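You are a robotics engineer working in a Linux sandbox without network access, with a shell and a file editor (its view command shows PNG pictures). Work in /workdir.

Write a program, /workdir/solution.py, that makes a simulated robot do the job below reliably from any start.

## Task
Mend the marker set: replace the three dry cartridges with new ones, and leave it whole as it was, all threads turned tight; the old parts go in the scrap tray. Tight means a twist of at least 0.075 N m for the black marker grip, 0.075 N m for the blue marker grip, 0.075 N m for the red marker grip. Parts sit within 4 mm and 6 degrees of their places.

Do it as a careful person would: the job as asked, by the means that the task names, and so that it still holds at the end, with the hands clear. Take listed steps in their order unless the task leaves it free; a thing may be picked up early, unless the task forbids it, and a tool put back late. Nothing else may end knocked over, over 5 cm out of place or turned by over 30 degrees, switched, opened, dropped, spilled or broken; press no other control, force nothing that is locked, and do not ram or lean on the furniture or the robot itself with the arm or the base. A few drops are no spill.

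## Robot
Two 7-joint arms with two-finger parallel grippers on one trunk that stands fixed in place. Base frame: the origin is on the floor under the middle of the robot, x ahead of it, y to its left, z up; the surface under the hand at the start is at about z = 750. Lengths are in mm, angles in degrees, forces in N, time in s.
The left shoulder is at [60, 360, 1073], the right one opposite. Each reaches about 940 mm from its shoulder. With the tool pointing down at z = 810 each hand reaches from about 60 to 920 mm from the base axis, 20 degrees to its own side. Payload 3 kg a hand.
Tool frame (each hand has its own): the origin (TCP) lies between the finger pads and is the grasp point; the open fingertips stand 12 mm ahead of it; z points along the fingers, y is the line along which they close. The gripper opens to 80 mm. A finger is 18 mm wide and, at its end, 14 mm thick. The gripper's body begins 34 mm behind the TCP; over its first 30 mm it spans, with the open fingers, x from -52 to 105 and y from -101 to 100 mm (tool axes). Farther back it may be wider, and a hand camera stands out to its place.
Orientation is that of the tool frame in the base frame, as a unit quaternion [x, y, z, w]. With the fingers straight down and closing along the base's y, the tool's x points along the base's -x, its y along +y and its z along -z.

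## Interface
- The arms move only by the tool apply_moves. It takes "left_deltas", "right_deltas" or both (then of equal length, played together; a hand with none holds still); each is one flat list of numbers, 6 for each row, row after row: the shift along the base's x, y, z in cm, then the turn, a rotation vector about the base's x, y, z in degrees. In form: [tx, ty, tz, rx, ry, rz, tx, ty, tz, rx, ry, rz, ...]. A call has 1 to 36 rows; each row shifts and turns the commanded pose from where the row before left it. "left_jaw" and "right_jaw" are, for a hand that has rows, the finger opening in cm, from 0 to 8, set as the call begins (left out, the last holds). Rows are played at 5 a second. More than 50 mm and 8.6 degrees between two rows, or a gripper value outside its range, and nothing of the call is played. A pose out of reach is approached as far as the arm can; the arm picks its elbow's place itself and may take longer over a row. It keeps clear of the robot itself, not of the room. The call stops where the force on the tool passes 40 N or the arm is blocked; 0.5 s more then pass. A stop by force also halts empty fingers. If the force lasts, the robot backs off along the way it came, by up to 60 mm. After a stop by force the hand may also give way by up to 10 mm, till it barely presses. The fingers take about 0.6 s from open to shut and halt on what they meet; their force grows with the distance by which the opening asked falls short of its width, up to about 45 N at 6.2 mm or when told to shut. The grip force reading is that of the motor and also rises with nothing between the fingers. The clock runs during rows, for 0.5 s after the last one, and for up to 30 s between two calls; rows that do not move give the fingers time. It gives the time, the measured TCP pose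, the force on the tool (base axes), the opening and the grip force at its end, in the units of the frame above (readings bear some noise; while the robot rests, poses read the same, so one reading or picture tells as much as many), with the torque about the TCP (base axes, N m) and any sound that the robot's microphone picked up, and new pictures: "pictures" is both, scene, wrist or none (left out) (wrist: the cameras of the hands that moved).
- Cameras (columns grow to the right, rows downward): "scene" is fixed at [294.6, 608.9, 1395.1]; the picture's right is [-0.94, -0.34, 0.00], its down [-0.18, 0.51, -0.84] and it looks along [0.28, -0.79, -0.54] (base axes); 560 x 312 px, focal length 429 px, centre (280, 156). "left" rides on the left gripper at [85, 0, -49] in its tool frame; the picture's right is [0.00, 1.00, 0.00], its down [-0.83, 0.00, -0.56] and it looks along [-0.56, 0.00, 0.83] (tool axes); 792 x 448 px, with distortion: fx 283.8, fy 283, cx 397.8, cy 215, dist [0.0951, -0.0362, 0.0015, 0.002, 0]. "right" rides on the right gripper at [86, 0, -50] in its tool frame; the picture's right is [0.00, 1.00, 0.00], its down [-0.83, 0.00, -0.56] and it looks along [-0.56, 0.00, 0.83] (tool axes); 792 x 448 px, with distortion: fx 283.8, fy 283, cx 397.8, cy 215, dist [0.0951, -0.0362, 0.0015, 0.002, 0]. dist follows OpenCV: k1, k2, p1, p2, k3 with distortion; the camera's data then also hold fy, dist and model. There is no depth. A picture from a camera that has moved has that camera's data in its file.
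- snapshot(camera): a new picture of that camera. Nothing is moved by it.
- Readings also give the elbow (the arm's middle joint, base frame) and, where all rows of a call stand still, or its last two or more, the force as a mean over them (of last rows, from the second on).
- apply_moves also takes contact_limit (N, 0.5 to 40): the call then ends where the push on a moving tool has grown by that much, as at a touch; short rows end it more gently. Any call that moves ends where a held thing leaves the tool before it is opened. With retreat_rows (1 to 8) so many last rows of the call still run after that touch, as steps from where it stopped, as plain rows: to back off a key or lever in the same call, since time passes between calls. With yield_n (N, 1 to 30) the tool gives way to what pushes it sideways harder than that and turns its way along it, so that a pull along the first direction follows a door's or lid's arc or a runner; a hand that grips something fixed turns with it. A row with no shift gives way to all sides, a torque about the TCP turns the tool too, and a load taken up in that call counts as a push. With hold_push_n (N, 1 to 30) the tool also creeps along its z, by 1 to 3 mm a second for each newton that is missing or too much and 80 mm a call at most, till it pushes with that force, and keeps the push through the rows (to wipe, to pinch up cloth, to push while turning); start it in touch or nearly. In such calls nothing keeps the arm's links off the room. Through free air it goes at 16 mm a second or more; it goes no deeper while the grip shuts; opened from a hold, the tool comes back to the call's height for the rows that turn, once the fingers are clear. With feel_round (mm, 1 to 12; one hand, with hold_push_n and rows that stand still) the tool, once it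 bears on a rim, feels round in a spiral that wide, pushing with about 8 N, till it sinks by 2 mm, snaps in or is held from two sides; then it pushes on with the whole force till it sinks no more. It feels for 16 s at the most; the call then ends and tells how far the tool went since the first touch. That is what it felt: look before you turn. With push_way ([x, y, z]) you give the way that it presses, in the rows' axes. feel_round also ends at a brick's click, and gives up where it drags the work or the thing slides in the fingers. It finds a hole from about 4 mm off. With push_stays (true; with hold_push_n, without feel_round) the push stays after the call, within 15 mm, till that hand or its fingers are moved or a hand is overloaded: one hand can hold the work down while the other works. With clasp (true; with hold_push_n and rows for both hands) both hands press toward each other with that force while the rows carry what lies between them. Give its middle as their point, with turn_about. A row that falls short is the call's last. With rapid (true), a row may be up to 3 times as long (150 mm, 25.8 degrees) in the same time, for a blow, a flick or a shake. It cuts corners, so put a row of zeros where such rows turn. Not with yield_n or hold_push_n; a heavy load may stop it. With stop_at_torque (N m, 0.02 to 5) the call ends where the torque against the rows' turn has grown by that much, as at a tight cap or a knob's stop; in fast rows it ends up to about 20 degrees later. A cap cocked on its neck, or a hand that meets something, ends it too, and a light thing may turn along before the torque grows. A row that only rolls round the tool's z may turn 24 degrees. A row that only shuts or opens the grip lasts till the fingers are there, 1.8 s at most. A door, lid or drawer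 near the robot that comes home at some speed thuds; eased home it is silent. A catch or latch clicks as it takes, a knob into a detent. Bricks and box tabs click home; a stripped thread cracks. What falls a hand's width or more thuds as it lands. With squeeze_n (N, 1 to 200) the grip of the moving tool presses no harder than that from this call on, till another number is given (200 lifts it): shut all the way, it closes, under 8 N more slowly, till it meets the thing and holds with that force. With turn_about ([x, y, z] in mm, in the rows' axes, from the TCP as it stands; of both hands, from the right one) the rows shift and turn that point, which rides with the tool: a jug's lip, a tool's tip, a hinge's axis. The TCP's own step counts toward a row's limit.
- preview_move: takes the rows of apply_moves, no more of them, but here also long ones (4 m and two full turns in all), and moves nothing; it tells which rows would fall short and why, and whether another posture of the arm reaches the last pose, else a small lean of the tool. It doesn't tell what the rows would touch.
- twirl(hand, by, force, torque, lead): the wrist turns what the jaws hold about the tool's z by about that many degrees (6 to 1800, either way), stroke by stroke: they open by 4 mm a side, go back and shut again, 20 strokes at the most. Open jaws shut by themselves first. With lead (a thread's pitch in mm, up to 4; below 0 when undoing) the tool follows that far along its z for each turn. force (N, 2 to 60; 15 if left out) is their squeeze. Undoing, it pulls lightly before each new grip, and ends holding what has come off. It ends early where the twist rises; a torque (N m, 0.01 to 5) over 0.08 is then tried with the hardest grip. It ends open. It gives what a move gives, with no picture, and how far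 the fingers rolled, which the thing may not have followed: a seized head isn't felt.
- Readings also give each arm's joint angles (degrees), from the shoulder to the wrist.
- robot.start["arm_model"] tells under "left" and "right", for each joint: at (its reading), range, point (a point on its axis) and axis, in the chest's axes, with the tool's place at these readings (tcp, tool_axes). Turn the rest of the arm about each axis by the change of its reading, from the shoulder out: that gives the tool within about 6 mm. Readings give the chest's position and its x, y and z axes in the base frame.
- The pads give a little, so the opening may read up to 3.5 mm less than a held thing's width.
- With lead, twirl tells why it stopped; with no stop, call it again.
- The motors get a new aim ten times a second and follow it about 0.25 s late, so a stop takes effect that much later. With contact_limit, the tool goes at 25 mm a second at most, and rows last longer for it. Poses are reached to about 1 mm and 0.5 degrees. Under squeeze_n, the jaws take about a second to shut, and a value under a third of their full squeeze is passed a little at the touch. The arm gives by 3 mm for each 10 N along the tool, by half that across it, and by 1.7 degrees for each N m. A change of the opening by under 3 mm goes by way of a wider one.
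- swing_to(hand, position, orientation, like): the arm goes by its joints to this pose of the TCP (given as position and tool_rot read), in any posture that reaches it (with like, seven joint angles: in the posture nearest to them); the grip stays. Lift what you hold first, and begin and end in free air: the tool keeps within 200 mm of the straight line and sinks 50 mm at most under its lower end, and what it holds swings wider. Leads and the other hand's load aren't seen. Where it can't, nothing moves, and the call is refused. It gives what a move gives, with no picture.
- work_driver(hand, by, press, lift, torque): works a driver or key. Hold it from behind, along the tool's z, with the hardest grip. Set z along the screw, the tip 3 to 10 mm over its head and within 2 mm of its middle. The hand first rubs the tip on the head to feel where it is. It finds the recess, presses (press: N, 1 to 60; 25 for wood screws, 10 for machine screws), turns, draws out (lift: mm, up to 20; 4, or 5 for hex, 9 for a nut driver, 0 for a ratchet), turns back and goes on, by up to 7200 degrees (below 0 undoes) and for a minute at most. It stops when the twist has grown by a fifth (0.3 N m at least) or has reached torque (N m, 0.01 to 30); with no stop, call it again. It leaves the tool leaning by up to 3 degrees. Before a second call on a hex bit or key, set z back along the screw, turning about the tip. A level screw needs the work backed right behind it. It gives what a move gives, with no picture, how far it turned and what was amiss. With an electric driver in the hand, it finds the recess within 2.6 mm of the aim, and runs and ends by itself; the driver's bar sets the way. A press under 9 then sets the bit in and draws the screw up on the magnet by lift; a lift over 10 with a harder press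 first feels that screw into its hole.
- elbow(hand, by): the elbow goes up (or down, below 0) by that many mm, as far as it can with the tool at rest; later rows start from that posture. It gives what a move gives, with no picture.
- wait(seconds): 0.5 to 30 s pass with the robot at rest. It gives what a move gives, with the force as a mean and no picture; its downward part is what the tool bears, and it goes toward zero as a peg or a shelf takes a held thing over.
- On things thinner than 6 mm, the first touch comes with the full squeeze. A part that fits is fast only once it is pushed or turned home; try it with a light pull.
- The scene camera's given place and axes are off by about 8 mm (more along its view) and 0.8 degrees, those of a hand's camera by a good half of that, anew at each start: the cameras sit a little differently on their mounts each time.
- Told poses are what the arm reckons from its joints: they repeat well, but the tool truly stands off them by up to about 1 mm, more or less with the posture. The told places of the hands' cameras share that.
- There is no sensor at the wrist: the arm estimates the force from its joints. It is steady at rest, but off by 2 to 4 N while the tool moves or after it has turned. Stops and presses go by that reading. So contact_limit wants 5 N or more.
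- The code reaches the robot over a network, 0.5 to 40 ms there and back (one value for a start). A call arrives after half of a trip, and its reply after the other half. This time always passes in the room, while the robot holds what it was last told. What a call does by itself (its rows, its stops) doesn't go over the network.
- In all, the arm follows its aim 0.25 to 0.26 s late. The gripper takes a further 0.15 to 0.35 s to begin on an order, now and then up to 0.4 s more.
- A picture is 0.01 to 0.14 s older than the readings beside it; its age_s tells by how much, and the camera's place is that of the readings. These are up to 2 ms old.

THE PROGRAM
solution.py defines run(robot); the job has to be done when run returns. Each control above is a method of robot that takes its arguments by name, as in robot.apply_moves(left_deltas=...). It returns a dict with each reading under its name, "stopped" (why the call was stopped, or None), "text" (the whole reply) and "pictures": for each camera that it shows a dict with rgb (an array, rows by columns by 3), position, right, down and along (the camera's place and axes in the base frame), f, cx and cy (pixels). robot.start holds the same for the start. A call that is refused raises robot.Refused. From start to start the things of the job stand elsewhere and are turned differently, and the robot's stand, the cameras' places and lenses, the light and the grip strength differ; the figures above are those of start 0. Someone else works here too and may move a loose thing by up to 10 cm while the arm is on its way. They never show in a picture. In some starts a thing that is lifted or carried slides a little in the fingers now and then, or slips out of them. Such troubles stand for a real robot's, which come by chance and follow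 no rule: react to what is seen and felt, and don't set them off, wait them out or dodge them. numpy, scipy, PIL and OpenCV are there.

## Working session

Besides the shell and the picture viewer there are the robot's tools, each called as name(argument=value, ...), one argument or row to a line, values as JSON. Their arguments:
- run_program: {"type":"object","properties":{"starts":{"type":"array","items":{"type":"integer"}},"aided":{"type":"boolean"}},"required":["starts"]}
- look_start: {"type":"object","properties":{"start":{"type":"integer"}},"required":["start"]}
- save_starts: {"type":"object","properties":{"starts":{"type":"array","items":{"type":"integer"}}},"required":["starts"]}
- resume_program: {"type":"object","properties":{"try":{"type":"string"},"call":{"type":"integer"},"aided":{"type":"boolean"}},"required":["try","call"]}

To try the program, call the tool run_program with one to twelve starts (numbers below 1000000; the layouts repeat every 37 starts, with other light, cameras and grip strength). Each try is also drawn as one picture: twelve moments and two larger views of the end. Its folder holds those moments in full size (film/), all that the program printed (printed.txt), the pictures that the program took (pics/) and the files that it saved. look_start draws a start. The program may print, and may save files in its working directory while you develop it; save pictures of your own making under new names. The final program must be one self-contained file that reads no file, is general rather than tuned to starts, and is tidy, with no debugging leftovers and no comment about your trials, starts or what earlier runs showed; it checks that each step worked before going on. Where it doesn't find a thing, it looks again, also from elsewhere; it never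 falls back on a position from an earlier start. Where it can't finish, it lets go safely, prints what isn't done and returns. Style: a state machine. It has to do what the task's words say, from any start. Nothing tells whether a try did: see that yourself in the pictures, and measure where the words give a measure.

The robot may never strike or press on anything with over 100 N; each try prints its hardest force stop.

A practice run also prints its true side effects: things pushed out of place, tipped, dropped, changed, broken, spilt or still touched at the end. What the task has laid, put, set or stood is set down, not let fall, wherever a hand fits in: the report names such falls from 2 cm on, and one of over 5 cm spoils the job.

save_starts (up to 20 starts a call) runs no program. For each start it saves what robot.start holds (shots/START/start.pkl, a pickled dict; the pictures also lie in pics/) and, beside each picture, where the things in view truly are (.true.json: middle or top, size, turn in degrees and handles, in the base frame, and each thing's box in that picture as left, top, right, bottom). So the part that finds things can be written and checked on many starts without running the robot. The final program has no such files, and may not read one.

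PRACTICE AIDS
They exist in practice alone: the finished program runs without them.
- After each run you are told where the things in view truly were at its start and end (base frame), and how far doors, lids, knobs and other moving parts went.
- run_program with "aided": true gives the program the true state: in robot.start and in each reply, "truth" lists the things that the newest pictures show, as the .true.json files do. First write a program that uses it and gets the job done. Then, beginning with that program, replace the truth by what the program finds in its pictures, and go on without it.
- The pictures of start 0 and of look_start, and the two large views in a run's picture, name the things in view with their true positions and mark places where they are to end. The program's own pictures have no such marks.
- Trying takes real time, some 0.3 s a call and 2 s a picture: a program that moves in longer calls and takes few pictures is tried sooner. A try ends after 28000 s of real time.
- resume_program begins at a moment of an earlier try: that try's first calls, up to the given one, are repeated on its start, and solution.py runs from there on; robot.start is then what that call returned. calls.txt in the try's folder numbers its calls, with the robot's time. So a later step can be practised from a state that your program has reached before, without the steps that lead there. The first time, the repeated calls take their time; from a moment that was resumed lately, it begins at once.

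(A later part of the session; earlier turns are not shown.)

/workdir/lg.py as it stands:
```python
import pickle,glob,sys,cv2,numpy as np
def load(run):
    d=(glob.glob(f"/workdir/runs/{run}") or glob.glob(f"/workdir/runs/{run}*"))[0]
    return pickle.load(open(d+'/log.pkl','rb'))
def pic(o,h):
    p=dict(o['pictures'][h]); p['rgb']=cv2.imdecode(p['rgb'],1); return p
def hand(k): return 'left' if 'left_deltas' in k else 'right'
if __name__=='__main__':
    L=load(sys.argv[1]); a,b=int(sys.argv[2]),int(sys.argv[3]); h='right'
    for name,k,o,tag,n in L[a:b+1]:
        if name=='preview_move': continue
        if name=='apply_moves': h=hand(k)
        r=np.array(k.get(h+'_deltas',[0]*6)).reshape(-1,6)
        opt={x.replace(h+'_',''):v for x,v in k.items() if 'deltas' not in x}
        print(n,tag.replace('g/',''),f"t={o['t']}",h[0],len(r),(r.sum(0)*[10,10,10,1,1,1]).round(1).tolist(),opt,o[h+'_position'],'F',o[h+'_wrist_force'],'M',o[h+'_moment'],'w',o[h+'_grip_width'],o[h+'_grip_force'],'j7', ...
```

```bash
cd /workdir && cat src/60_choice.py src/70_job.py
```

```text
# ------------------------------------------------------------------------------------------- choosing poses and routes

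YAWS = np.arange(-100.0, 241.0, 10.0)
GRIP_OPENING, INK_OPENING, LET_GO_OPENING = 33.0, 27.0, 20.0
HALF_STROKE = 130.0
Choice = namedtuple("Choice", "cost arm pose")


def held_at(stick, angle):
    """The hold of a stick that is upright when the hand's tilt equals the angle."""
    axis = -np.array([np.sin(np.radians(angle)), 0.0, np.cos(np.radians(angle))])
    return Hold(-stick.hold * axis, axis)


def angle_of(hold):
    return np.degrees(np.arctan2(-hold.axis[0], -hold.axis[2]))


def pose_for(hold, foot, yaw, lean=0.0):
    """The pose that brings the held stick's foot there, its top leaning away from the camera's side by lean."""
    tilt = angle_of(hold) - lean + np.zeros_like(yaw)
    return Pose(foot - tool_axes(yaw, tilt) @ hold.foot, yaw, tilt)


def stick_skin(stick, hold):
    across = np.cross(hold.axis, (0.0, 1.0, 0.0))
    ring = [stick.radius * (c * across + s * np.array([0.0, 1.0, 0.0])) for c, s, _ in heading(np.arange(0, 360, 45))]
    return np.array([hold.foot + along * hold.axis + r for along in np.linspace(0, stick.length, 9) for r in ring])


def best_of(choices):
    return min(choices, key=lambda choice: choice.cost)


class Planner:
    """Picks the hand and the pose for each step: within easy reach and clear of everything else."""

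    def __init__(self, bench, arms):
        self.bench, self.arms, self.refused = bench, arms, []

    def cheapest(self, arm, poses, opening, blocks, lift, extra=0.0, floor=0.0):
        """The best of these poses for a hand that comes down on it from lift above."""
        cost = np.maximum(arm.strain(poses), arm.strain(raised(poses, lift))) + extra
        for choice in self.refused:
            alike = (np.abs(poses.yaw - choice.pose.yaw) < 12.0) & (np.abs(poses.tilt - choice.pose.tilt) < 5.0)
            cost += 4 * HOPELESS * (choice.arm is arm) * alike * (np.linalg.norm(poses.p - choice.pose.p, axis=-1) < 30.0)
        near = np.flatnonzero(cost < HOPELESS)
        if len(near):
            gap = arm.clearance(Pose(*(v[near] for v in poses)), hand_skin(opening), blocks, self.bench.table + floor)
            cost[near] += excess(12, gap, 4) + excess(4, gap, 0.25)
        best = np.argmin(cost)
        return Choice(cost[best], arm, Pose(*(v[best] for v in poses)))

    def grasp(self, arm, stick, angle):
        """The best way for this arm to grip the stick at this angle."""
        grip = stick.kind == "grip"
        blocks = self.bench.blocks(skip=[stick], trim=8.0 * grip)
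        p = stick.foot + stick.hold * stick.axis
        yaw = arm.side * YAWS
        poses = Pose(np.tile(p, (len(yaw), 1)), yaw, np.full(len(yaw), float(angle)))
        return self.cheapest(arm, poses, GRIP_OPENING if grip else INK_OPENING, blocks, 100.0)

    def seating(self, arm, marker, stick, hold):
        """The best pose that puts the held stick into or onto its marker."""
        grip = stick.kind == "grip"
        poses = pose_for(hold, self.bench.seat(marker, stick), arm.side * YAWS)
        blocks = self.bench.blocks(skip=[stick] + [marker.new, marker.dry] * grip, trim=8.0 * grip)
        return self.cheapest(arm, poses, GRIP_OPENING if grip else LET_GO_OPENING, blocks, 50.0 if grip else 100.0)

    def screwing(self, arm, marker):
        """The upright pose in the middle of the wrist's range, over the marker."""
        p = self.bench.seat(marker, marker.grip) + GRIP_HOLD * UP
        pose = Pose(p, bearing(p - arm.shoulder) + 45.0 * arm.side, 0.0)
        cost = float(arm.strain(raised(pose, 60.0))) + np.linalg.norm(p - arm.shoulder) / 1000
        return Choice(cost + 4 * HOPELESS * any(choice.arm is arm for choice in self.refused), arm, pose)

    def parking(self, arm, marker, hold):
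        """The best place to stand the grip, on the strip of table before the holder."""
        bench = self.bench
        ahead, left, yaw = grid((-60, -64, -68), np.arange(-136, 113, 8), np.arange(-30, 31, 15) + bench.holder.yaw)
        feet = bench.by_holder(0.0, 0.0) + np.stack([ahead, left, 0 * left], -1) @ turned(bench.holder.yaw).T
        extra = ((ahead + 60) / 8) ** 2 + ((left - 1.4 * marker.socket) / 30) ** 2
        for other in bench.sticks:
            if other.place == "table":
                extra += excess(66, gap_to(feet, other.block()) + other.radius, 3)
        return self.cheapest(arm, pose_for(hold, feet, yaw), GRIP_OPENING,
                             bench.blocks(skip=[marker.grip], trim=8.0), 120.0, extra)

    def scrapping(self, arm, stick, hold):
        """The best pose that lays the held cartridge in the tray, its foot on the floor and its top a little above."""
        tray, way = self.bench.tray, np.sign(angle_of(hold))
        turn, slope, lane = grid(np.arange(-360, 361, 15), (14, 18, 22, 30, 45), np.arange(-27, 28, 9))
        yaw = wrap(tray.yaw, 180.0) + turn
        along, across = np.abs(heading(turn)[:, :2]).T
        room = np.array(TRAY_HALF) - TRAY_WALL - 5.0
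        fits = ((INK_LENGTH / 2 * along + INK_RADIUS * across < room[0])
                & (np.abs(lane) + INK_LENGTH / 2 * across + INK_RADIUS * along < room[1]))
        yaw, slope, lane = yaw[fits], slope[fits], lane[fits]
        middle = at_height(tray.p, self.bench.table + TRAY_FLOOR + INK_RADIUS) + lane[:, None] * heading(tray.yaw + 90.0)
        half = way * heading(yaw) * INK_LENGTH / 2
        extra = ((slope - 14) / 5) ** 2 + ((27 - np.abs(lane)) / 27) ** 2
        for other in self.bench.sticks:
            if other.place == "tray":
                gaps = [gap_to(middle + share * half, other.block()) for share in np.linspace(-1, 1, 7)]
                extra += excess(14, np.maximum(np.min(gaps, axis=0), 0), 4)
        poses = pose_for(hold, middle - half + 1.5 * UP, yaw, way * (90.0 - slope))
        return self.cheapest(arm, poses, LET_GO_OPENING, self.bench.blocks(skip=[stick]), 110.0, extra)

    def fetching(self, stick, angles, setting_down):
        """The best grasp, counting what it then costs to set the stick down."""
        choices = []
        for arm in self.arms:
            for angle, extra in angles:
                grasp = self.grasp(arm, stick, angle)
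                if grasp.cost < HOPELESS:
                    grasp = grasp._replace(cost=grasp.cost + extra + setting_down(arm, held_at(stick, angle)).cost)
                choices.append(grasp)
        return best_of(choices)

    def routes(self, arm, goal, skin):
        """Ways to the goal, best first: up, across above everything, and down."""
        here, blocks, found = arm.aim, self.bench.blocks() if self.bench.holder else [], []
        inward = unit(at_height(arm.shoulder - (here.p + goal.p) / 2, 0.0))
        for pull, straighten in ((0, False), (70, False), (0, True), (70, True), (150, True)):
            for height in self.bench.table + np.arange(130.0, 400.0, 15.0):
                first = here._replace(p=at_height(here.p, max(here.p[2], height)))
                last = goal._replace(p=at_height(goal.p, max(goal.p[2], height)))
                if straighten:
                    via = [Pose(end.p + pull * inward, end.yaw, 0.0) for end in (first, last)]
                else:
                    via = [raised(between(first, last, 0.5), 0.0)._replace(p=(first.p + last.p) / 2 + pull * inward)]
                crossing = stacked([first] + steps_along(first, via + [last], 20.0))
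                if arm.clearance(crossing, skin, blocks, self.bench.table + INK_FOOT + INK_LENGTH).min() > 12.0:
                    path = [first, *via, last, goal]
                    poses = steps_along(here, path)
                    found.append((arm.strain(stacked(poses)).max() + 0.15 * len(poses), path))
                    break
        return [path for _, path in sorted(found, key=lambda route: route[0])]


# ------------------------------------------------------------------------------------------------------------- the job

LIGHT_SQUEEZE, TWIRL_SQUEEZE, INK_SQUEEZE, GRIP_SQUEEZE, FIRM_SQUEEZE = 7.0, 20.0, 22.0, 22.0, 40.0
TWIST_ASKED, BARREL_PLAY = 1.7 * TWIST_NEEDED, 3.5
SCRAP_ANGLES = ((-70, 0.0), (-62, 0.0), (-54, 0.5), (-46, 1.0), (25, 1.0), (32, 0.5), (40, 0.0), (48, 0.0))
INK_ANGLES = tuple((angle, (angle / 25) ** 2) for angle in range(0, 46, 5))


class State(Enum):
    SURVEY, CHOOSE, UNSCREW, PARK, PULL, SCRAP, FETCH, INSERT, PICK, FIT, TIGHTEN, RECOVER, INSPECT, END = range(14)


class Dropped(Exception):
    """What the hand carried is gone."""


class Job:
    def __init__(self, robot):
        self.robot = robot
        self.arms = [Arm(robot, name) for name in SIDE]
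        self.bench = Bench()
        self.eyes = Eyes(self.bench)
        self.plan = Planner(self.bench, self.arms)
        self.arm = self.marker = self.stick = self.hold = None

    def run(self):
        state = State.SURVEY
        while state is not State.END:
            try:
                state = getattr(self, state.name.lower())()
            except Dropped:
                state = State.RECOVER
        self.withdraw()

    # ---- moves that all states share

    def use(self, arm):
        """Makes this the working arm, with the other one out of the way."""
        for other in self.arms:
            if other is not arm and np.linalg.norm(other.pose.p - other.home.p) > 20:
                self.arm = other
                self.travel(other.home)
        self.arm = arm

    def check_load(self):
        if self.hold is not None and self.arm.width < 2 * self.stick.radius - 5.0:
            raise Dropped

    def move(self, *path, **options):
        arrived = self.arm.move(*path, **options)
        self.check_load()
        return arrived

    def feel(self, goal, **options):
        arrived = self.arm.feel(goal, **options)
        self.check_load()
        return arrived

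    def try_travel(self, goal, onward=()):
        """Goes to the goal above everything, if the arm can get there and further along the onward path."""
        arm = self.arm
        skin = hand_skin(max(arm.width, GRIP_OPENING))
        if self.hold is not None:
            skin = np.vstack([skin, stick_skin(self.stick, self.hold)])
        elif abs(arm.aim.tilt) < 1.0:
            arm.raise_elbow()
        for _ in range(3):
            path = next((route for route in self.plan.routes(arm, goal, skin) if arm.can_follow([*route, *onward])), None)
            if path is None:
                break
            arrived = self.move(*path)
            arm.note_drift()
            if arrived and np.linalg.norm(arm.pose.p - goal.p) < 6.0:
                return True
        return False

    def travel(self, goal):
        if not self.try_travel(goal):
            raise Stuck(f"the {self.arm.name} hand finds no way to {np.round(goal.p)}")

    def above(self, pose, by):
        return pose._replace(p=at_height(pose.p, max(pose.p[2] + by, self.bench.table + 135.0)))

    def approach(self, choose, height, purpose):
        """Goes above the best pose that an arm can really reach, and gives that pose."""
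        self.plan.refused = []
        for _ in range(10):
            choice = choose()
            if choice.cost > 3 * HOPELESS:
                break
            self.use(choice.arm)
            if self.try_travel(self.above(choice.pose, height), [choice.pose]):
                return choice.pose
            self.plan.refused.append(choice)
        raise Stuck(f"no hand can reach a pose to {purpose}")

    def take(self, stick, choose, squeeze):
        """Grips the stick, after a look from just above it; plans anew if it has been moved."""
        grip = stick.kind == "grip"
        opening = GRIP_OPENING if grip else INK_OPENING
        for _ in range(5):
            expected = stick.foot + stick.hold * stick.axis
            grasp = self.approach(choose, 58.0 if grip else 45.0, f"grip the {stick.name}")
            hover = self.arm.aim
            if abs(opening - self.arm.width) > 3.0:
                self.arm.open(opening)
            self.find(stick)
            shift = stick.foot + stick.hold * stick.axis - expected
            if np.linalg.norm(shift) > 6.0:
                continue
            grasp = grasp._replace(p=grasp.p + shift)
            self.move(raised(grasp, 50.0 if grip else 28.0))
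            if self.feel(grasp, shift=10.0):
                self.arm.shut(squeeze)
                if abs(self.arm.width - 2 * stick.radius + 0.8) < 2.8:
                    self.stick, self.hold = stick, held_at(stick, grasp.tilt)
                    return
                self.arm.open(opening)
            self.move(hover)
        raise Stuck(f"the {stick.name} cannot be gripped")

    def let_go(self, opening, place):
        arm, stick = self.arm, self.stick
        stick.foot, stick.axis, stick.place = arm.pose.p + arm.axes @ self.hold.foot, arm.axes @ self.hold.axis, place
        self.hold = None
        arm.open(opening)

    def find(self, stick):
        if not self.eyes.see_stick(self.arm.look(), stick):
            raise Stuck(f"the {stick.name} is not to be seen")

    # ---- the states

    def survey(self):
        """Finds the markers, learns how each hand's camera sits, and finds the cartridges and the tray."""
        first = [View(self.robot.start["pictures"][arm.name], arm) for arm in self.arms]
        self.eyes.search_holder(first)
        views = []
        for arm in self.arms:
            self.use(arm)
            own = []
            for ahead, left, up, yaw, tilt in ((-75, -30, 185, 0, 30), (-25, -75, 190, -25, 0), (-30, -20, 190, 85, 0),
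                                               (-55, -45, 190, 185, 0)):
                p = self.bench.by_holder(ahead, arm.side * left, up)
                self.travel(Pose(p, arm.side * yaw, tilt))
                own.append(arm.look())
            self.eyes.calibrate(arm, own)
            views += own
        self.eyes.search_loose(first + views)
        return State.CHOOSE

    def choose(self):
        """All grips come off first, so that the hands have room; they go back on last."""
        steps = ((State.UNSCREW, lambda m: m.grip.place == "barrel" and m.new.place != "barrel"),
                 (State.PULL, lambda m: m.dry.place != "tray"),
                 (State.FETCH, lambda m: m.new.place != "barrel"),
                 (State.TIGHTEN, lambda m: m.grip.place == "barrel" and not m.tight),
                 (State.PICK, lambda m: m.grip.place != "barrel"))
        for state, is_due in steps:
            for self.marker in self.bench.markers:
                if is_due(self.marker):
                    return state
        return State.INSPECT

    def screw_pose(self, way):
        """The start of a stroke: way is 1 to undo the grip and -1 to tighten it."""
        choice = best_of(self.plan.screwing(arm, self.marker) for arm in self.arms)
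        return choice._replace(pose=choice.pose._replace(yaw=choice.pose.yaw - way * HALF_STROKE))

    def stroke(self, start, end, squeeze, roll=ROW_ROLL):
        """Goes to the stroke's start with open fingers, takes hold of the grip, and turns it."""
        arm = self.arm
        if abs(arm.aim.yaw - start.yaw) > 1.0:
            if arm.width < GRIP_OPENING - 3.0:
                arm.open(GRIP_OPENING)
            arm.move(start)
        if arm.width > GRIP_OPENING - 3.0:
            arm.shut(squeeze)
        if abs(arm.width - 2 * GRIP_RADIUS) > 4.0 or not arm.move(end, roll=roll):
            raise Stuck(f"the {self.marker.grip.name} cannot be turned")

    def screw(self, first, way, count):
        """One more full stroke after count of them; the hand follows the thread."""
        start, end = (raised(first, way * THREAD_PITCH * min(n * 2 * HALF_STROKE, THREAD_TURN) / 360) for n in (count, count + 1))
        self.stroke(start, end._replace(yaw=start.yaw + 2 * way * HALF_STROKE), GRIP_SQUEEZE)

    def unscrew(self):
        grip = self.marker.grip
        self.take(grip, lambda: self.screw_pose(1), FIRM_SQUEEZE)
        arm, first = self.arm, self.arm.aim
        for count in range(7):
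            self.hold = None
            self.screw(first, 1, count)
            if (count + 1) * 2 * HALF_STROKE > THREAD_TURN:
                self.hold, end = held_at(grip, 0.0), arm.aim
                self.move(raised(end, 18.0), shift=9.0)
                if self.eyes.shows_cartridge(arm.look(), self.marker):
                    grip.place = "hand"
                    self.move(raised(end, 38.0), shift=10.0)
                    return State.PARK
                self.feel(end)
        raise Stuck(f"the {grip.name} does not come off")

    def park(self):
        arm, grip = self.arm, self.stick
        pose = self.approach(lambda: self.plan.parking(arm, self.marker, self.hold), 0.0, f"stand the {grip.name} down")
        foot = pose.p + tool_axes(*pose[1:]) @ self.hold.foot
        self.hold = self.eyes.see_held(arm.look(), grip, self.hold)
        pose = pose_for(self.hold, foot, pose.yaw)
        self.move(raised(pose, 14.0))
        if self.feel(raised(pose, -5.0), shift=4.0):
            raise Stuck(f"there is no table under the {grip.name}")
        self.let_go(GRIP_OPENING, "table")
        self.move(self.above(pose, 0.0))
        self.find(grip)
        return State.CHOOSE

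    def pull(self):
        dry = self.marker.dry
        self.take(dry, lambda: self.plan.fetching(dry, SCRAP_ANGLES, lambda arm, hold: self.plan.scrapping(arm, dry, hold)),
                  INK_SQUEEZE)
        dry.place = "hand"
        self.move(raised(self.arm.aim, MOUTH - BORE_FLOOR + 15.0), shift=15.0)
        return State.SCRAP

    def scrap(self):
        arm, dry = self.arm, self.stick
        for _ in range(4):
            expected = self.bench.tray
            self.approach(lambda: self.plan.scrapping(arm, dry, self.hold), 120.0, f"lay the {dry.name} down")
            view = arm.look()
            self.hold = self.eyes.see_held(view, dry, self.hold)
            self.eyes.see_tray(view)
            pose = self.plan.scrapping(arm, dry, self.hold).pose
            if np.linalg.norm(self.bench.tray.p - expected.p) < 10.0:
                self.travel(self.above(pose, 120.0))
                self.move(raised(pose, 30.0))
                self.feel(pose)
                self.let_go(LET_GO_OPENING, "tray")
                self.move(self.above(pose, 120.0))
                self.find(dry)
                return State.CHOOSE
        raise Stuck("the tray does not stay in its place")

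    def fetch(self):
        marker, new = self.marker, self.marker.new
        self.take(new, lambda: self.plan.fetching(new, INK_ANGLES, lambda arm, hold: self.plan.seating(arm, marker, new, hold)),
                  INK_SQUEEZE)
        new.place = "hand"
        self.move(raised(self.arm.aim, 45.0), shift=15.0)
        return State.INSERT

    def insert(self):
        arm, marker, new = self.arm, self.marker, self.stick
        depth = MOUTH - BORE_FLOOR
        yaw = self.approach(lambda: self.plan.seating(arm, marker, new, self.hold), depth + 38.0, f"put the {new.name} in").yaw
        for _ in range(4):
            view = arm.look()
            self.hold = self.eyes.see_held(view, new, self.hold)
            pose = pose_for(self.hold, self.bench.seat(marker, new), yaw)
            self.move(raised(pose, depth + 8.0))
            arm.look()
            if self.feel(raised(pose, depth - 12.0), shift=3.0) and self.feel(raised(pose, 2.0), shift=10.0):
                self.let_go(LET_GO_OPENING, "barrel")
                self.move(self.above(pose, 45.0))
                self.find(new)
                return State.CHOOSE
            self.move(raised(pose, depth + 20.0))
        raise Stuck(f"the {new.name} does not go into its barrel")

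    def pick(self):
        marker, grip = self.marker, self.marker.grip
        self.take(grip, lambda: self.plan.fetching(grip, ((0, 0.0),), lambda arm, hold: self.plan.seating(arm, marker, grip, hold)),
                  GRIP_SQUEEZE)
        grip.place = "hand"
        return State.FIT

    def fit(self):
        arm, marker, grip = self.arm, self.marker, self.stick
        yaw = self.approach(lambda: self.plan.seating(arm, marker, grip, self.hold), 55.0, f"put the {grip.name} on").yaw
        for _ in range(4):
            self.hold = self.eyes.see_held(arm.look(), grip, self.hold)
            pose = pose_for(self.hold, self.bench.seat(marker, grip), yaw)
            self.move(raised(pose, 38.0))
            self.feel(pose, shift=4.0)
            if arm.pose.p[2] - pose.p[2] < 5.5:
                self.let_go(GRIP_OPENING, "barrel")
                self.move(raised(pose, 62.0))
                return State.TIGHTEN
            self.move(raised(pose, 55.0))
        raise Stuck(f"the {grip.name} does not go onto its barrel")

    def tighten(self):
        marker, grip = self.marker, self.marker.grip
        slack = THREAD_PITCH * THREAD_TURN / 360
        grip.foot, grip.axis = self.bench.seat(marker, grip) + slack * UP, UP

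        def choose():
            choice = self.screw_pose(-1)
            return choice._replace(pose=choice.pose._replace(p=grip.foot + GRIP_HOLD * grip.axis))

        self.take(grip, choose, GRIP_SQUEEZE)
        arm, first, self.hold = self.arm, self.arm.aim, None
        for count in range(3):
            self.screw(first, -1, count)
        middle = arm.aim._replace(yaw=first.yaw - HALF_STROKE)
        arm.open(GRIP_OPENING)
        arm.move(middle)
        if not any(arm.twirl(TWIRL_SQUEEZE, TWIST_ASKED) for _ in range(4)):
            raise Stuck(f"the {grip.name} does not get tight")
        marker.tight = True
        arm.shut(LIGHT_SQUEEZE)
        arm.move(arm.aim._replace(yaw=arm.aim.yaw + BARREL_PLAY))
        arm.open(GRIP_OPENING)
        self.move(raised(arm.aim, 60.0))
        self.bench.settle_sticks()
        self.find(grip)
        return State.CHOOSE

    def recover(self):
        raise Stuck(f"the {self.stick.name} was dropped")

    def inspect(self):
        return State.END

    def withdraw(self):
        self.use(None)
        self.arms[0].look(), self.arms[1].look()


def run(robot):
    Job(robot).run()
```

```bash
cd /workdir && cat src/dev_log.py src/dev_truth.py vt.py t_replay.py
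```

```text
import pickle as _pickle, time as _time, traceback as _tb, sys as _sys
np.set_printoptions(precision=1, suppress=True, linewidth=200)


class _Rec:
    def __init__(self, robot):
        self._r, self.start, self.Refused, self.log, self.n = robot, robot.start, robot.Refused, [], 0
        self.t, self.seen = 0, {}
        self.log.append(("start", {}, self._pack(robot.start), "", 0))

    def _pack(self, o):
        o = dict(o)
        if o.get("pictures"):
            o["pictures"] = {k: dict(p, rgb=cv2.imencode(".png", p["rgb"])[1]) for k, p in o["pictures"].items()}
        return o

    def __getattr__(self, name):
        def call(**k):
            t0 = _time.time()
            o = getattr(self._r, name)(**k)
            o["real"] = _time.time() - t0
            self.n += 1
            f, tags = _sys._getframe(1), []
            while f is not None:
                if isinstance(f.f_locals.get("self"), Job):
                    tags.append(f.f_code.co_name)
                    job = f.f_locals["self"]
                f = f.f_back
            tag = "/".join(t for t in tags[::-1] if t not in ("run", "g"))
            if tags and job.marker is not None:
                tag = job.marker.colour + ":" + tag
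            self.log.append((name, k, self._pack(o), tag, self.n))
            self.t = o.get("t", self.t)
            if o.get("pictures"):
                for th in o.get("truth") or []:
                    if th["name"] in ("scrap tray", "refill holder", "cartridge holder") and "centre" in th:
                        was = self.seen.setdefault(th["name"], th)
                        if np.linalg.norm(np.subtract(was["centre"], th["centre"])) > 3.5:
                            print(f"  #{self.n} {tag} MOVED {th['name']} {was['centre']} {was['yaw']} -> {th['centre']} {th['yaw']}")
                            self.seen[th["name"]] = th
            extra = [l for l in o["text"].split("\n") if not l.startswith(("left", "right", "chest", "t:", "stopped", "every row"))]
            if name == "preview_move":
                if "every row" not in o["text"]:
                    print(f"  #{self.n} {tag} PREVIEW {o['text'][:200]}")
            elif name != "elbow" and (o.get("stopped") or extra) and not any(w in str(o.get("stopped")) for w in ("changed by as much", "rose to the torque")):
                h = k.get("hand") or ("left" if "left_deltas" in k else "right")
                st = str(o.get("stopped") or "").replace("the force on the tool changed by as much as was asked; the commanded pose now lies on the row's line, as far along as the tool got", "TOUCH")
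                print(f"  #{self.n} t={o.get('t')} {tag} {st[:160]} {extra or ''} p={o.get(h + '_position')} w={o.get(h + '_grip_width')}")
            return o
        return call


_run = run
_REC = []
for _s in State:
    if hasattr(Job, _s.name.lower()) and _s.name != "CHOOSE":
        def _wrap(f, name):
            def g(self):
                print(f"{name[:4]}.{self.marker.colour[:3] if self.marker else ''}#{_REC[0].n}", end=" ")
                return f(self)
            g.__name__ = f.__name__
            return g
        setattr(Job, _s.name.lower(), _wrap(getattr(Job, _s.name.lower()), _s.name))


def run(robot):
    rec = _Rec(robot)
    _REC[:] = [rec]
    t0 = _time.time()
    try:
        _run(rec)
    except Exception:
        print(_tb.format_exc()[-900:])
        try:
            rec.apply_moves(right_deltas=[0] * 12, left_deltas=[0] * 12, pictures="both")
        except Exception as e:
            print(e)
    print(f"calls {rec.n} robot time {rec.t} real {_time.time() - t0:.0f} cpu {_time.process_time():.0f}")
    _pickle.dump(rec.log, open("log.pkl", "wb"))


class View:
    def __init__(self, picture, arm):
        self.picture, self.arm, self.truth = picture, arm, arm.reply.get("truth")


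def t_things(views, name):
    out = {}
    for v in views:
        for t in v.truth:
            if t["name"] == name and "centre" in t:
                out[tuple(t["centre"])] = t
    return list(out.values())


class Eyes:
    def __init__(self, bench):
        self.bench = bench

    def search_holder(self, views):
        b = self.bench
        b.holder = Spot(at_height(t_things(views, "blue marker barrel")[0]["centre"], 750.0), 0.0)
        for i, m in enumerate(b.markers):
            m.socket = (i - 1) * SOCKET_PITCH
        b.settle_sticks()

    def see_holder(self, view):
        b = self.bench
        h = t_things([view], "refill holder")
        if h:
            yaw = wrap(h[0]["yaw"] + 90, 180.0)
            new = Spot(at_height(h[0]["centre"], 750.0) + 4 * heading(yaw), yaw)
            if np.linalg.norm(new.p - b.holder.p) > 1.6 or abs(new.yaw - b.holder.yaw) > 1.5:
                print("holder", b.holder, new)
                b.holder = new
                b.settle_sticks()

    def calibrate(self, arm, views):
        pass

    def search_loose(self, views):
        b = self.bench
        views = views[:2] if len(t_things(views, "ink cartridge")) > 3 else views
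        ink = sorted(t_things(views, "ink cartridge"), key=lambda t: t["centre"][1])
        for t, m in zip(ink, (b.markers[2], b.markers[0], b.markers[1])):
            m.new.foot = at_height(t["centre"], 755.0)
        t = t_things(views, "cartridge holder")[-1]
        b.ink_block = Spot(at_height(t["centre"], 750.0), t["yaw"] + 90)
        self.see_tray(*views)

    def see_tray(self, *views):
        ts = t_things(views, "scrap tray")
        if ts:
            t = ts[-1]
            new = Spot(at_height(t["centre"], 750.0), t["yaw"])
            if self.bench.tray is not None and np.linalg.norm(new.p - self.bench.tray.p) > 3:
                print("TRAY MOVED", self.bench.tray, new)
            self.bench.tray = new
        return bool(ts)

    def see_stick(self, view, stick):
        name = {"grip": f"{stick.colour} marker grip", "dry": "dry cartridge", "new": "ink cartridge"}[stick.kind]
        ts = t_things([view], name)
        self.see_holder(view)
        mid = stick.foot + stick.axis * (47.5 if stick.kind != "grip" else 30.5)
        if not ts:
            print("not in truth", stick.name)
            return stick.place == "tray"
        if stick.kind == "new" and stick.place == "block":
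            hb = t_things([view], "cartridge holder")
            if hb:
                new = Spot(at_height(hb[0]["centre"], 750.0), hb[0]["yaw"] + 90)
                old = self.bench.ink_block
                if np.linalg.norm(new.p - old.p) > 3:
                    print("BLOCK MOVED", old, new)
                    for m in self.bench.markers:
                        if m.new.place == "block":
                            m.new.foot = new.p + turned(new.yaw) @ turned(old.yaw).T @ (m.new.foot - old.p)
                    self.bench.ink_block = new
                    mid = stick.foot + 47.5 * UP
        t = min(ts, key=lambda t: np.linalg.norm(t["centre"] - mid))
        d = np.array(t["centre"]) - mid
        if np.linalg.norm(d) > 4 and stick.place != "tray": print(f"   see {stick.name} {stick.place} off {np.round(d, 1)} tilt {t['tilt']} yaw {t['yaw']} z {t['foot_top_z']}")
        if t["tilt"] < 10:
            stick.foot, stick.axis = at_height(t["centre"], stick.foot[2] if stick.place == "barrel" else t["foot_top_z"][0]), UP
            if stick.place == "barrel" and stick.kind != "grip":
                stick.foot[2] = 759.4
        else:
            stick.axis = unit(at_height(stick.axis, 0.0))
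            stick.foot = np.array(t["centre"]) - 47.5 * stick.axis
        return True

    def see_held(self, view, stick, hold):
        name = {"grip": f"{stick.colour} marker grip", "dry": "dry cartridge", "new": "ink cartridge"}[stick.kind]
        arm = view.arm
        self.see_holder(view)
        mid = arm.pose.p + arm.axes @ (hold.foot + hold.axis * (47.5 if stick.kind != "grip" else 30.5))
        ts = t_things([view], name)
        if ts:
            t = min(ts, key=lambda t: np.linalg.norm(t["centre"] - mid))
            d = (np.array(t["centre"]) - mid) @ arm.axes
            if np.linalg.norm(d) > 3.5 or abs(t['tilt'] - np.degrees(np.arccos((arm.axes @ hold.axis)[2]))) > 3: print(f"   held {stick.name} off(tool) {np.round(d, 1)} tilt {t['tilt']} expected {np.degrees(np.arccos((arm.axes @ hold.axis)[2])):.0f}")
            if np.linalg.norm(d) > 1.5:
                return hold._replace(foot=hold.foot + d)
        return hold

    def shows_cartridge(self, view, marker):
        t = t_things([view], f"{marker.colour} marker barrel")
        return not t or t[0]["foot_top_z"][0] < 760
"""vision test helpers"""
import sys,os,re,glob,time
from lg import *
for f in ('10_head','20_plan','30_arm','40_vision','50_bench','55_eyes','60_choice'):
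    if os.path.exists(f'/workdir/src/{f}.py'): exec(compile(open(f'/workdir/src/{f}.py').read(),f,'exec'))
np.set_printoptions(precision=2,suppress=True,linewidth=220)
class FakeRobot:
    def __init__(s,start): s.start=start
def arms_of(L):
    r=FakeRobot(L[0][2]); return {h:Arm(r,h) for h in SIDE}
def view_of(o,h,arms):
    arms[h].read(o); v=View(pic(o,h),arms[h]); v.raw=pic(o,h)['rgb']; v.truth=o.get('truth'); return v
def views_of(L,arms,pat):
    out=[]
    for name,k,o,tag,n in L:
        if o.get('pictures') and re.search(pat,tag or 'start'):
            for h in o['pictures']:
                if h!='scene':
                    v=view_of(o,h,arms); v.n=n; v.tag=tag; out.append(v)
    return out
def truth(v,name): return [t for t in v.truth if t['name']==name and 'centre' in t]
def draw(v,bodies,Z=3,box=None,G=0.7,others=(),mask=False,pad=14):
    E=[Edges(v,v.camera,b,[*others,*[c for c in bodies if c is not b]],3.0) for b in bodies]
    at=np.vstack([e.at for e in E]) if E else np.zeros((0,2))
    if box is None:
        lo=np.maximum(at.min(0)-pad,0).astype(int); hi=np.minimum(at.max(0)+pad,(792,448)).astype(int)
    else: lo,hi=np.array(box[:2]),np.array(box[2:])
    im=v.raw[lo[1]:hi[1],lo[0]:hi[0],::-1]
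    im=(255*(im/255.)**G).astype(np.uint8)
    if mask: im[np.isnan(v.rgb[lo[1]:hi[1],lo[0]:hi[0],0]),1]+=40
    im=cv2.resize(im,None,fx=Z,fy=Z,interpolation=cv2.INTER_CUBIC)
    for e in E:
        ok=(e.weight*(np.abs(e.offsets)<1.3)).max(1,initial=0)>0.5
        for p,k in zip(e.at,ok):
            q=((p-lo+0.5)*Z-0.5); cv2.circle(im,(int(round(q[0])),int(round(q[1]))),1,(0,255,0) if k else (0,255,255),-1 if Z>2 else 0)
    return cv2.rotate(im,cv2.ROTATE_180)
def sheet(ims,W=1600,name='v/a.png'):
    rows=[];cur=[];w=0
    for im in ims:
        im=im[:,:W]
        if w+im.shape[1]>W: rows.append(cur);cur=[];w=0
        cur.append(im);w+=im.shape[1]
    rows.append(cur); out=[]
    for r in rows:
        H=max(i.shape[0] for i in r); row=np.zeros((H,W,3),np.uint8); x=0
        for i in r: row[:i.shape[0],x:x+i.shape[1]]=i; x+=i.shape[1]
        out.append(row)
    cv2.imwrite(name,np.vstack(out))
def first_truth(L,name,n=0):
    for _,k,o,tag,i in L[n:]:
        for t in o.get('truth') or []:
            if t['name']==name and 'centre' in t: return t
from vt import *
from collections import defaultdict
def setup(run):
    L=load(run); arms=arms_of(L); c=pickle.load(open(f'cal/{run}.pkl','rb')); b=Bench(); e=Eyes(b)
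    for h in SIDE: arms[h].camera_error=c['err'][h]
    b.table=c['table']; b.holder=Spot(*c['holder']); b.tray=Spot(*c['tray']); b.ink_block=Spot(*c['block'])
    for i,m in enumerate(b.markers): m.socket=(i-1)*58.; m.new.foot=c['new'][i]
    b.settle_sticks(); return L,arms,b,e
def tnear(v,s):
    name={"grip":f"{s.colour} marker grip","dry":"dry cartridge","new":"ink cartridge"}[s.kind]
    mid=s.foot+s.axis*(30.5 if s.kind=='grip' else 47.5); ts=truth(v,name)
    if not ts: return np.full(3,np.nan),None
    t=min(ts,key=lambda t:np.linalg.norm(t['centre']-mid)); d=mid-t['centre']
    return (d if np.linalg.norm(d)<25 else np.full(3,np.nan)),t
def put(s,m): s.foot,s.axis=m.place.p,m.place.axes[:,2]
def replay(run,R,hook=None):
    L,arms,b,e=setup(run); angle=0; last=None
    for name,k,o,tag,n in L:
        tag=tag.replace('g/','').replace(':g',':')
        if ':' not in tag: continue
        col,st=tag.split(':'); mk=b.markers[COLOURS.index(col)]; kc='K' if col=='black' else 'C'
        if name=='apply_moves' and 'squeeze_n' in k and 'take' in st:
            a=arms[hand(k)]; a.read(o); angle=a.pose.tilt
        if not o.get('pictures') or st=='withdraw': continue
        v=view_of(o,hand(k),arms); v.n=n; v.tag=tag; v.run=run
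        def rec(key,m,d): 
            R[key].append((m.support,m.count,*d,run,n))
            if hook: hook(key,v,m,b,mk)
        def holder(key):
            m=e.see_holder([v]); t=truth(v,f'{col} marker barrel'); rec('holder@'+key,m,(b.by_holder(0,mk.socket)-at_height(t[0]['centre'],b.table-m.change[2])) if t else np.full(3,np.nan))
        def stick(key,s):
            m=e.fit_stick([v],s,s.body().place); old=s.foot,s.axis; put(s,m); d,t=tnear(v,s); rec(key+kc,m,d)
            if m.support<.3: s.foot,s.axis=old
        def held(key,s):
            s.place='hand'; h=held_at(s,angle); m=e.held_match(v,s,h); put(s,m); d,t=tnear(v,s); d=d@turned(v.arm.pose.yaw)
            rec(key+kc,m,d); R[key+kc+'_tip'].append((m.support,m.count,*((to_local(v.tool,s.foot)-h.foot)@tool_axes(0,angle).T),run,n)); return m
        if st=='unscrew/take/find': holder('unscrew'); stick('grip_on',mk.grip)
        elif st=='park': held('held_grip',mk.grip)
        elif st=='park/find':
            s=mk.grip; s.place='table'; s.foot=at_height(truth(v,f'{col} marker grip')[0]['centre'],b.table); s.axis=UP; stick('grip_table',s)
        elif st=='pull/take/find': holder('pull'); stick('dry_in',mk.dry)
        elif st=='scrap':
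            held('held_dry',mk.dry); m=e.fit_flat([v],TRAY_SHAPES,b.tray,b.bodies()); rec('tray',m,m.place.p-at_height(first_truth(L,'scrap tray')['centre'],750.))
        elif st=='scrap/find':
            s=mk.dry; s.place='tray'; r=e.search_lying([v],s,b.tray.p+TRAY_FLOOR*UP,45.); sc,m=max(r,key=lambda r:r[0]+r[1].support); put(s,m); d,t=tnear(v,s); rec('dry_tray'+kc,m,(d[0],d[1],sc))
        elif st=='fetch/take/find':
            m=e.fit_flat([v],BLOCK_SHAPES,b.ink_block,b.bodies(skip=b.ink_block)); rec('block',m,m.change[:3]); stick('new_block',mk.new)
        elif st=='insert' and last!=tag: held('held_new',mk.new); holder('insert')
        elif st=='insert/find': mk.new.place='barrel'; b.settle_sticks(); stick('new_in',mk.new)
        elif st=='pick/take/find': stick('grip_table',mk.grip)
        elif st=='fit': held('held_grip',mk.grip); holder('fit')
        elif st=='tighten/take/find': mk.grip.place='barrel'; b.settle_sticks(); holder('tighten'); stick('grip_loose',mk.grip)
        elif st=='tighten/find': mk.tight=True; b.settle_sticks(); stick('grip_on',mk.grip)
        last=tag
def report(R):
    for k in sorted(R):
        A=np.array([r[:5] for r in R[k]],float); w=R[k][int(np.argmin(A[:,0]))]; d=A[:,2:]; wd=R[k][int(np.nanargmax(np.nan_to_num(np.hypot(d[:,0],d[:,1]))))]
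        print(f"{k:16s} n{len(A):3d} sup min {A[:,0].min():.2f} p10 {np.percentile(A[:,0],10):.2f} med {np.median(A[:,0]):.2f} cnt {A[:,1].min():.0f}/{np.median(A[:,1]):.0f} mean {np.nanmean(d,0).round(1)} sd {np.nanstd(d,0).round(1)} max {np.nanmax(abs(d),0).round(1)} nan {np.isnan(d[:,0]).sum()} w {w[5][9:]}#{w[6]} d {wd[5][9:]}#{wd[6]}")
if __name__=='__main__':
    R=defaultdict(list)
    for run in sys.argv[1:] or [f'014_start{i}' for i in (1,2,3,4,5,7,8,9,10,11,12,13)]: replay(run,R)
    report(R)
```

```bash
cd /workdir && cat t_survey.py t_hook.py lg.py sh.py; ls runs runs/014* | head -80
```

```text
from vt import *
runs=sys.argv[1:] or sorted(os.path.basename(d) for d in glob.glob('runs/01[124]_*'))
def survey(L,verbose=True):
    arms=arms_of(L); F=views_of(L,arms,'^start$'); V=views_of(L,arms,'survey'); b=Bench(); e=Eyes(b); t0=time.time()
    tp=at_height(first_truth(L,'blue marker barrel')['centre'],750.)
    assert e.search_holder(F); out=''
    for h in SIDE:
        vs=[v for v in V if v.arm.name==h]
        ok=True; ok2=e.calibrate(arms[h],vs); out+=f"{'' if ok and ok2 else 'FAIL'}{(b.holder.p-tp).round(1)}"
    if [m.socket for m in b.markers]!=[-58,0,58]: out+=' ORDER'
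    for v in F+V: v.remount()
    W=F+V; t1=time.time()
    m=e.search_tray(W); t=first_truth(L,'scrap tray'); b.tray=e.spot(m)
    out+=f" tray {(b.tray.p-t['centre'])[:2].round(1)} {wrap(b.tray.yaw-t['yaw'],180):.0f} s{m.support:.2f}"
    m=e.search_block(W); t=first_truth(L,'cartridge holder'); b.ink_block=e.spot(m)
    out+=f" block {(b.ink_block.p-t['centre'])[:2].round(1)} {wrap(b.ink_block.yaw-t['yaw']-90,180):.0f} s{m.support:.2f}"
    ink=sorted(truth(F[0],'ink cartridge'),key=lambda t:t['centre'][1]); t2=time.time()
    for c,t in zip((2,0,1),ink):
        s=b.markers[c].new; R=e.search_upright(W,s,b.ink_block.p+INK_FOOT*UP,65.,BLOCK_TOP-INK_FOOT); R.sort(key=lambda r:-r[1].support)
        s.foot=R[0][1].place.p; far=[r for r in R if np.linalg.norm(r[1].place.p-s.foot)>5]
        out+=f" {s.colour[:3]} {(s.foot-t['centre'])[:2].round(1)} {R[0][0]:.2f}/{R[0][1].support:.2f}"+(f"({far[0][0]:.2f}/{far[0][1].support:.2f})" if far else '')
    if verbose: print(out,f'{t1-t0:.0f}+{t2-t1:.0f}+{time.time()-t2:.0f}s')
    return arms,b,e
if __name__=='__main__':
    os.makedirs('cal',exist_ok=True)
    for run in runs:
        print(run[4:],end=' '); arms,b,e=survey(load(run))
        pickle.dump(dict(err={h:arms[h].camera_error for h in SIDE},table=b.table,holder=tuple(b.holder),tray=tuple(b.tray),block=tuple(b.ink_block),new=[m.new.foot for m in b.markers]),open(f'cal/{run}.pkl','wb'))
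"""python3 t_hook.py key Z run#n ..."""
from t_replay import *
key=sys.argv[1]; Z=float(sys.argv[2]); want=defaultdict(list); ims=[]
for a in sys.argv[3:]: r,n=a.split('#'); want[r if '_' in r else '014_start'+r].append(int(n))
for run,ns in want.items():
    def hook(k,v,m,b,mk):
        if k.startswith(key) and v.n in ns:
            s=mk.new if 'new' in k else mk.dry if 'dry' in k else mk.grip
            print(run,v.n,k,m.change,f'{m.support:.2f}',f'tilt {v.arm.pose.tilt:.0f}')
            ims.append(draw(v,[Body(s.shapes,m.place)],Z=Z,pad=int(os.environ.get('PAD',16))))
    replay(run,defaultdict(list),hook)
sheet(ims)
import pickle,glob,sys,cv2,numpy as np
def load(run):
    d=(glob.glob(f"/workdir/runs/{run}") or glob.glob(f"/workdir/runs/{run}*"))[0]
    return pickle.load(open(d+'/log.pkl','rb'))
def pic(o,h):
    p=dict(o['pictures'][h]); p['rgb']=cv2.imdecode(p['rgb'],1); return p
def hand(k): return 'left' if 'left_deltas' in k else 'right'
if __name__=='__main__':
    L=load(sys.argv[1]); a,b=int(sys.argv[2]),int(sys.argv[3]); h='right'
    for name,k,o,tag,n in L[a:b+1]:
        if name=='preview_move': continue
        if name=='apply_moves': h=hand(k)
        r=np.array(k.get(h+'_deltas',[0]*6)).reshape(-1,6)
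        opt={x.replace(h+'_',''):v for x,v in k.items() if 'deltas' not in x}
        print(n,tag.replace('g/',''),f"t={o['t']}",h[0],len(r),(r.sum(0)*[10,10,10,1,1,1]).round(1).tolist(),opt,o[h+'_position'],'F',o[h+'_wrist_force'],'M',o[h+'_moment'],'w',o[h+'_grip_width'],o[h+'_grip_force'],'j7',o[h+'_joint angles'][6],'STOP' if o['stopped'] else '')
"""python3 sh.py RUN pattern [RUN pattern ...]  -> v/a.png; pattern = regex on 'n tag' or comma list of call numbers"""
import sys,os,re
from lg import *
crop=os.environ.get('CROP'); Z=float(os.environ.get('Z',1)); NC=int(os.environ.get('NC',2)); G=float(os.environ.get('G',1))
T=[]
for run,pat in zip(sys.argv[1::2],sys.argv[2::2]):
    for name,k,o,tag,n in load(run):
        if not o.get('pictures'): continue
        if (str(n) in pat.split(',')) if pat[0].isdigit() else re.search(pat,tag):
            for h in o['pictures']:
                if h=='scene' and not os.environ.get('SCENE'): continue
                im=pic(o,h)['rgb'][:,:,::-1]
                im=cv2.rotate(im,cv2.ROTATE_180) if h!='scene' else cv2.resize(im,(792,448))
                if crop:
                    x0,y0,x1,y1=map(int,crop.split(',')); im=im[y0:y1,x0:x1]
                im=cv2.resize(im,None,fx=Z,fy=Z,interpolation=cv2.INTER_CUBIC if Z>1 else cv2.INTER_AREA)
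                if G!=1: im=(255*(im/255.)**G).astype(np.uint8)
                cv2.putText(im,f'{run[-7:]} {n} {h[0]} {tag[:22]}',(3,14),0,.45,(0,255,255),1); T.append(im)
print(len(T))
while len(T)%NC: T.append(T[0]*0)
cv2.imwrite('v/a.png',np.vstack([np.hstack(T[i:i+NC]) for i in range(0,len(T),NC)]))
runs:
003_start0
004_start0
005_start0
006_start0
007_start0
008_start0
009_start0
010_start0
011_start0
012_start1
012_start19
012_start2
012_start6
013_start0
013_start12
013_start19
013_start3
013_start6
013_start7
014_start1
014_start10
014_start11
014_start12
014_start13
014_start2
014_start3
014_start4
014_start5
014_start7
014_start8
014_start9

runs/014_start1:
calls.txt
film
film.png
log.pkl
pics
printed.txt
solution.py

runs/014_start10:
calls.txt
film
film.png
log.pkl
pics
printed.txt
solution.py

runs/014_start11:
calls.txt
film
film.png
log.pkl
pics
printed.txt
solution.py

runs/014_start12:
calls.txt
film
film.png
log.pkl
pics
printed.txt
solution.py

runs/014_start13:
calls.txt
film
film.png
log.pkl
pics
printed.txt
solution.py

runs/014_start2:
calls.txt
```

```bash
cd /workdir && python3 sh.py 014_start1 '^$|survey' && python3 - <<'E'
import cv2
print(cv2.imread('v/a.png').shape)
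E
```

```text
10
(2240, 1584, 3)
```

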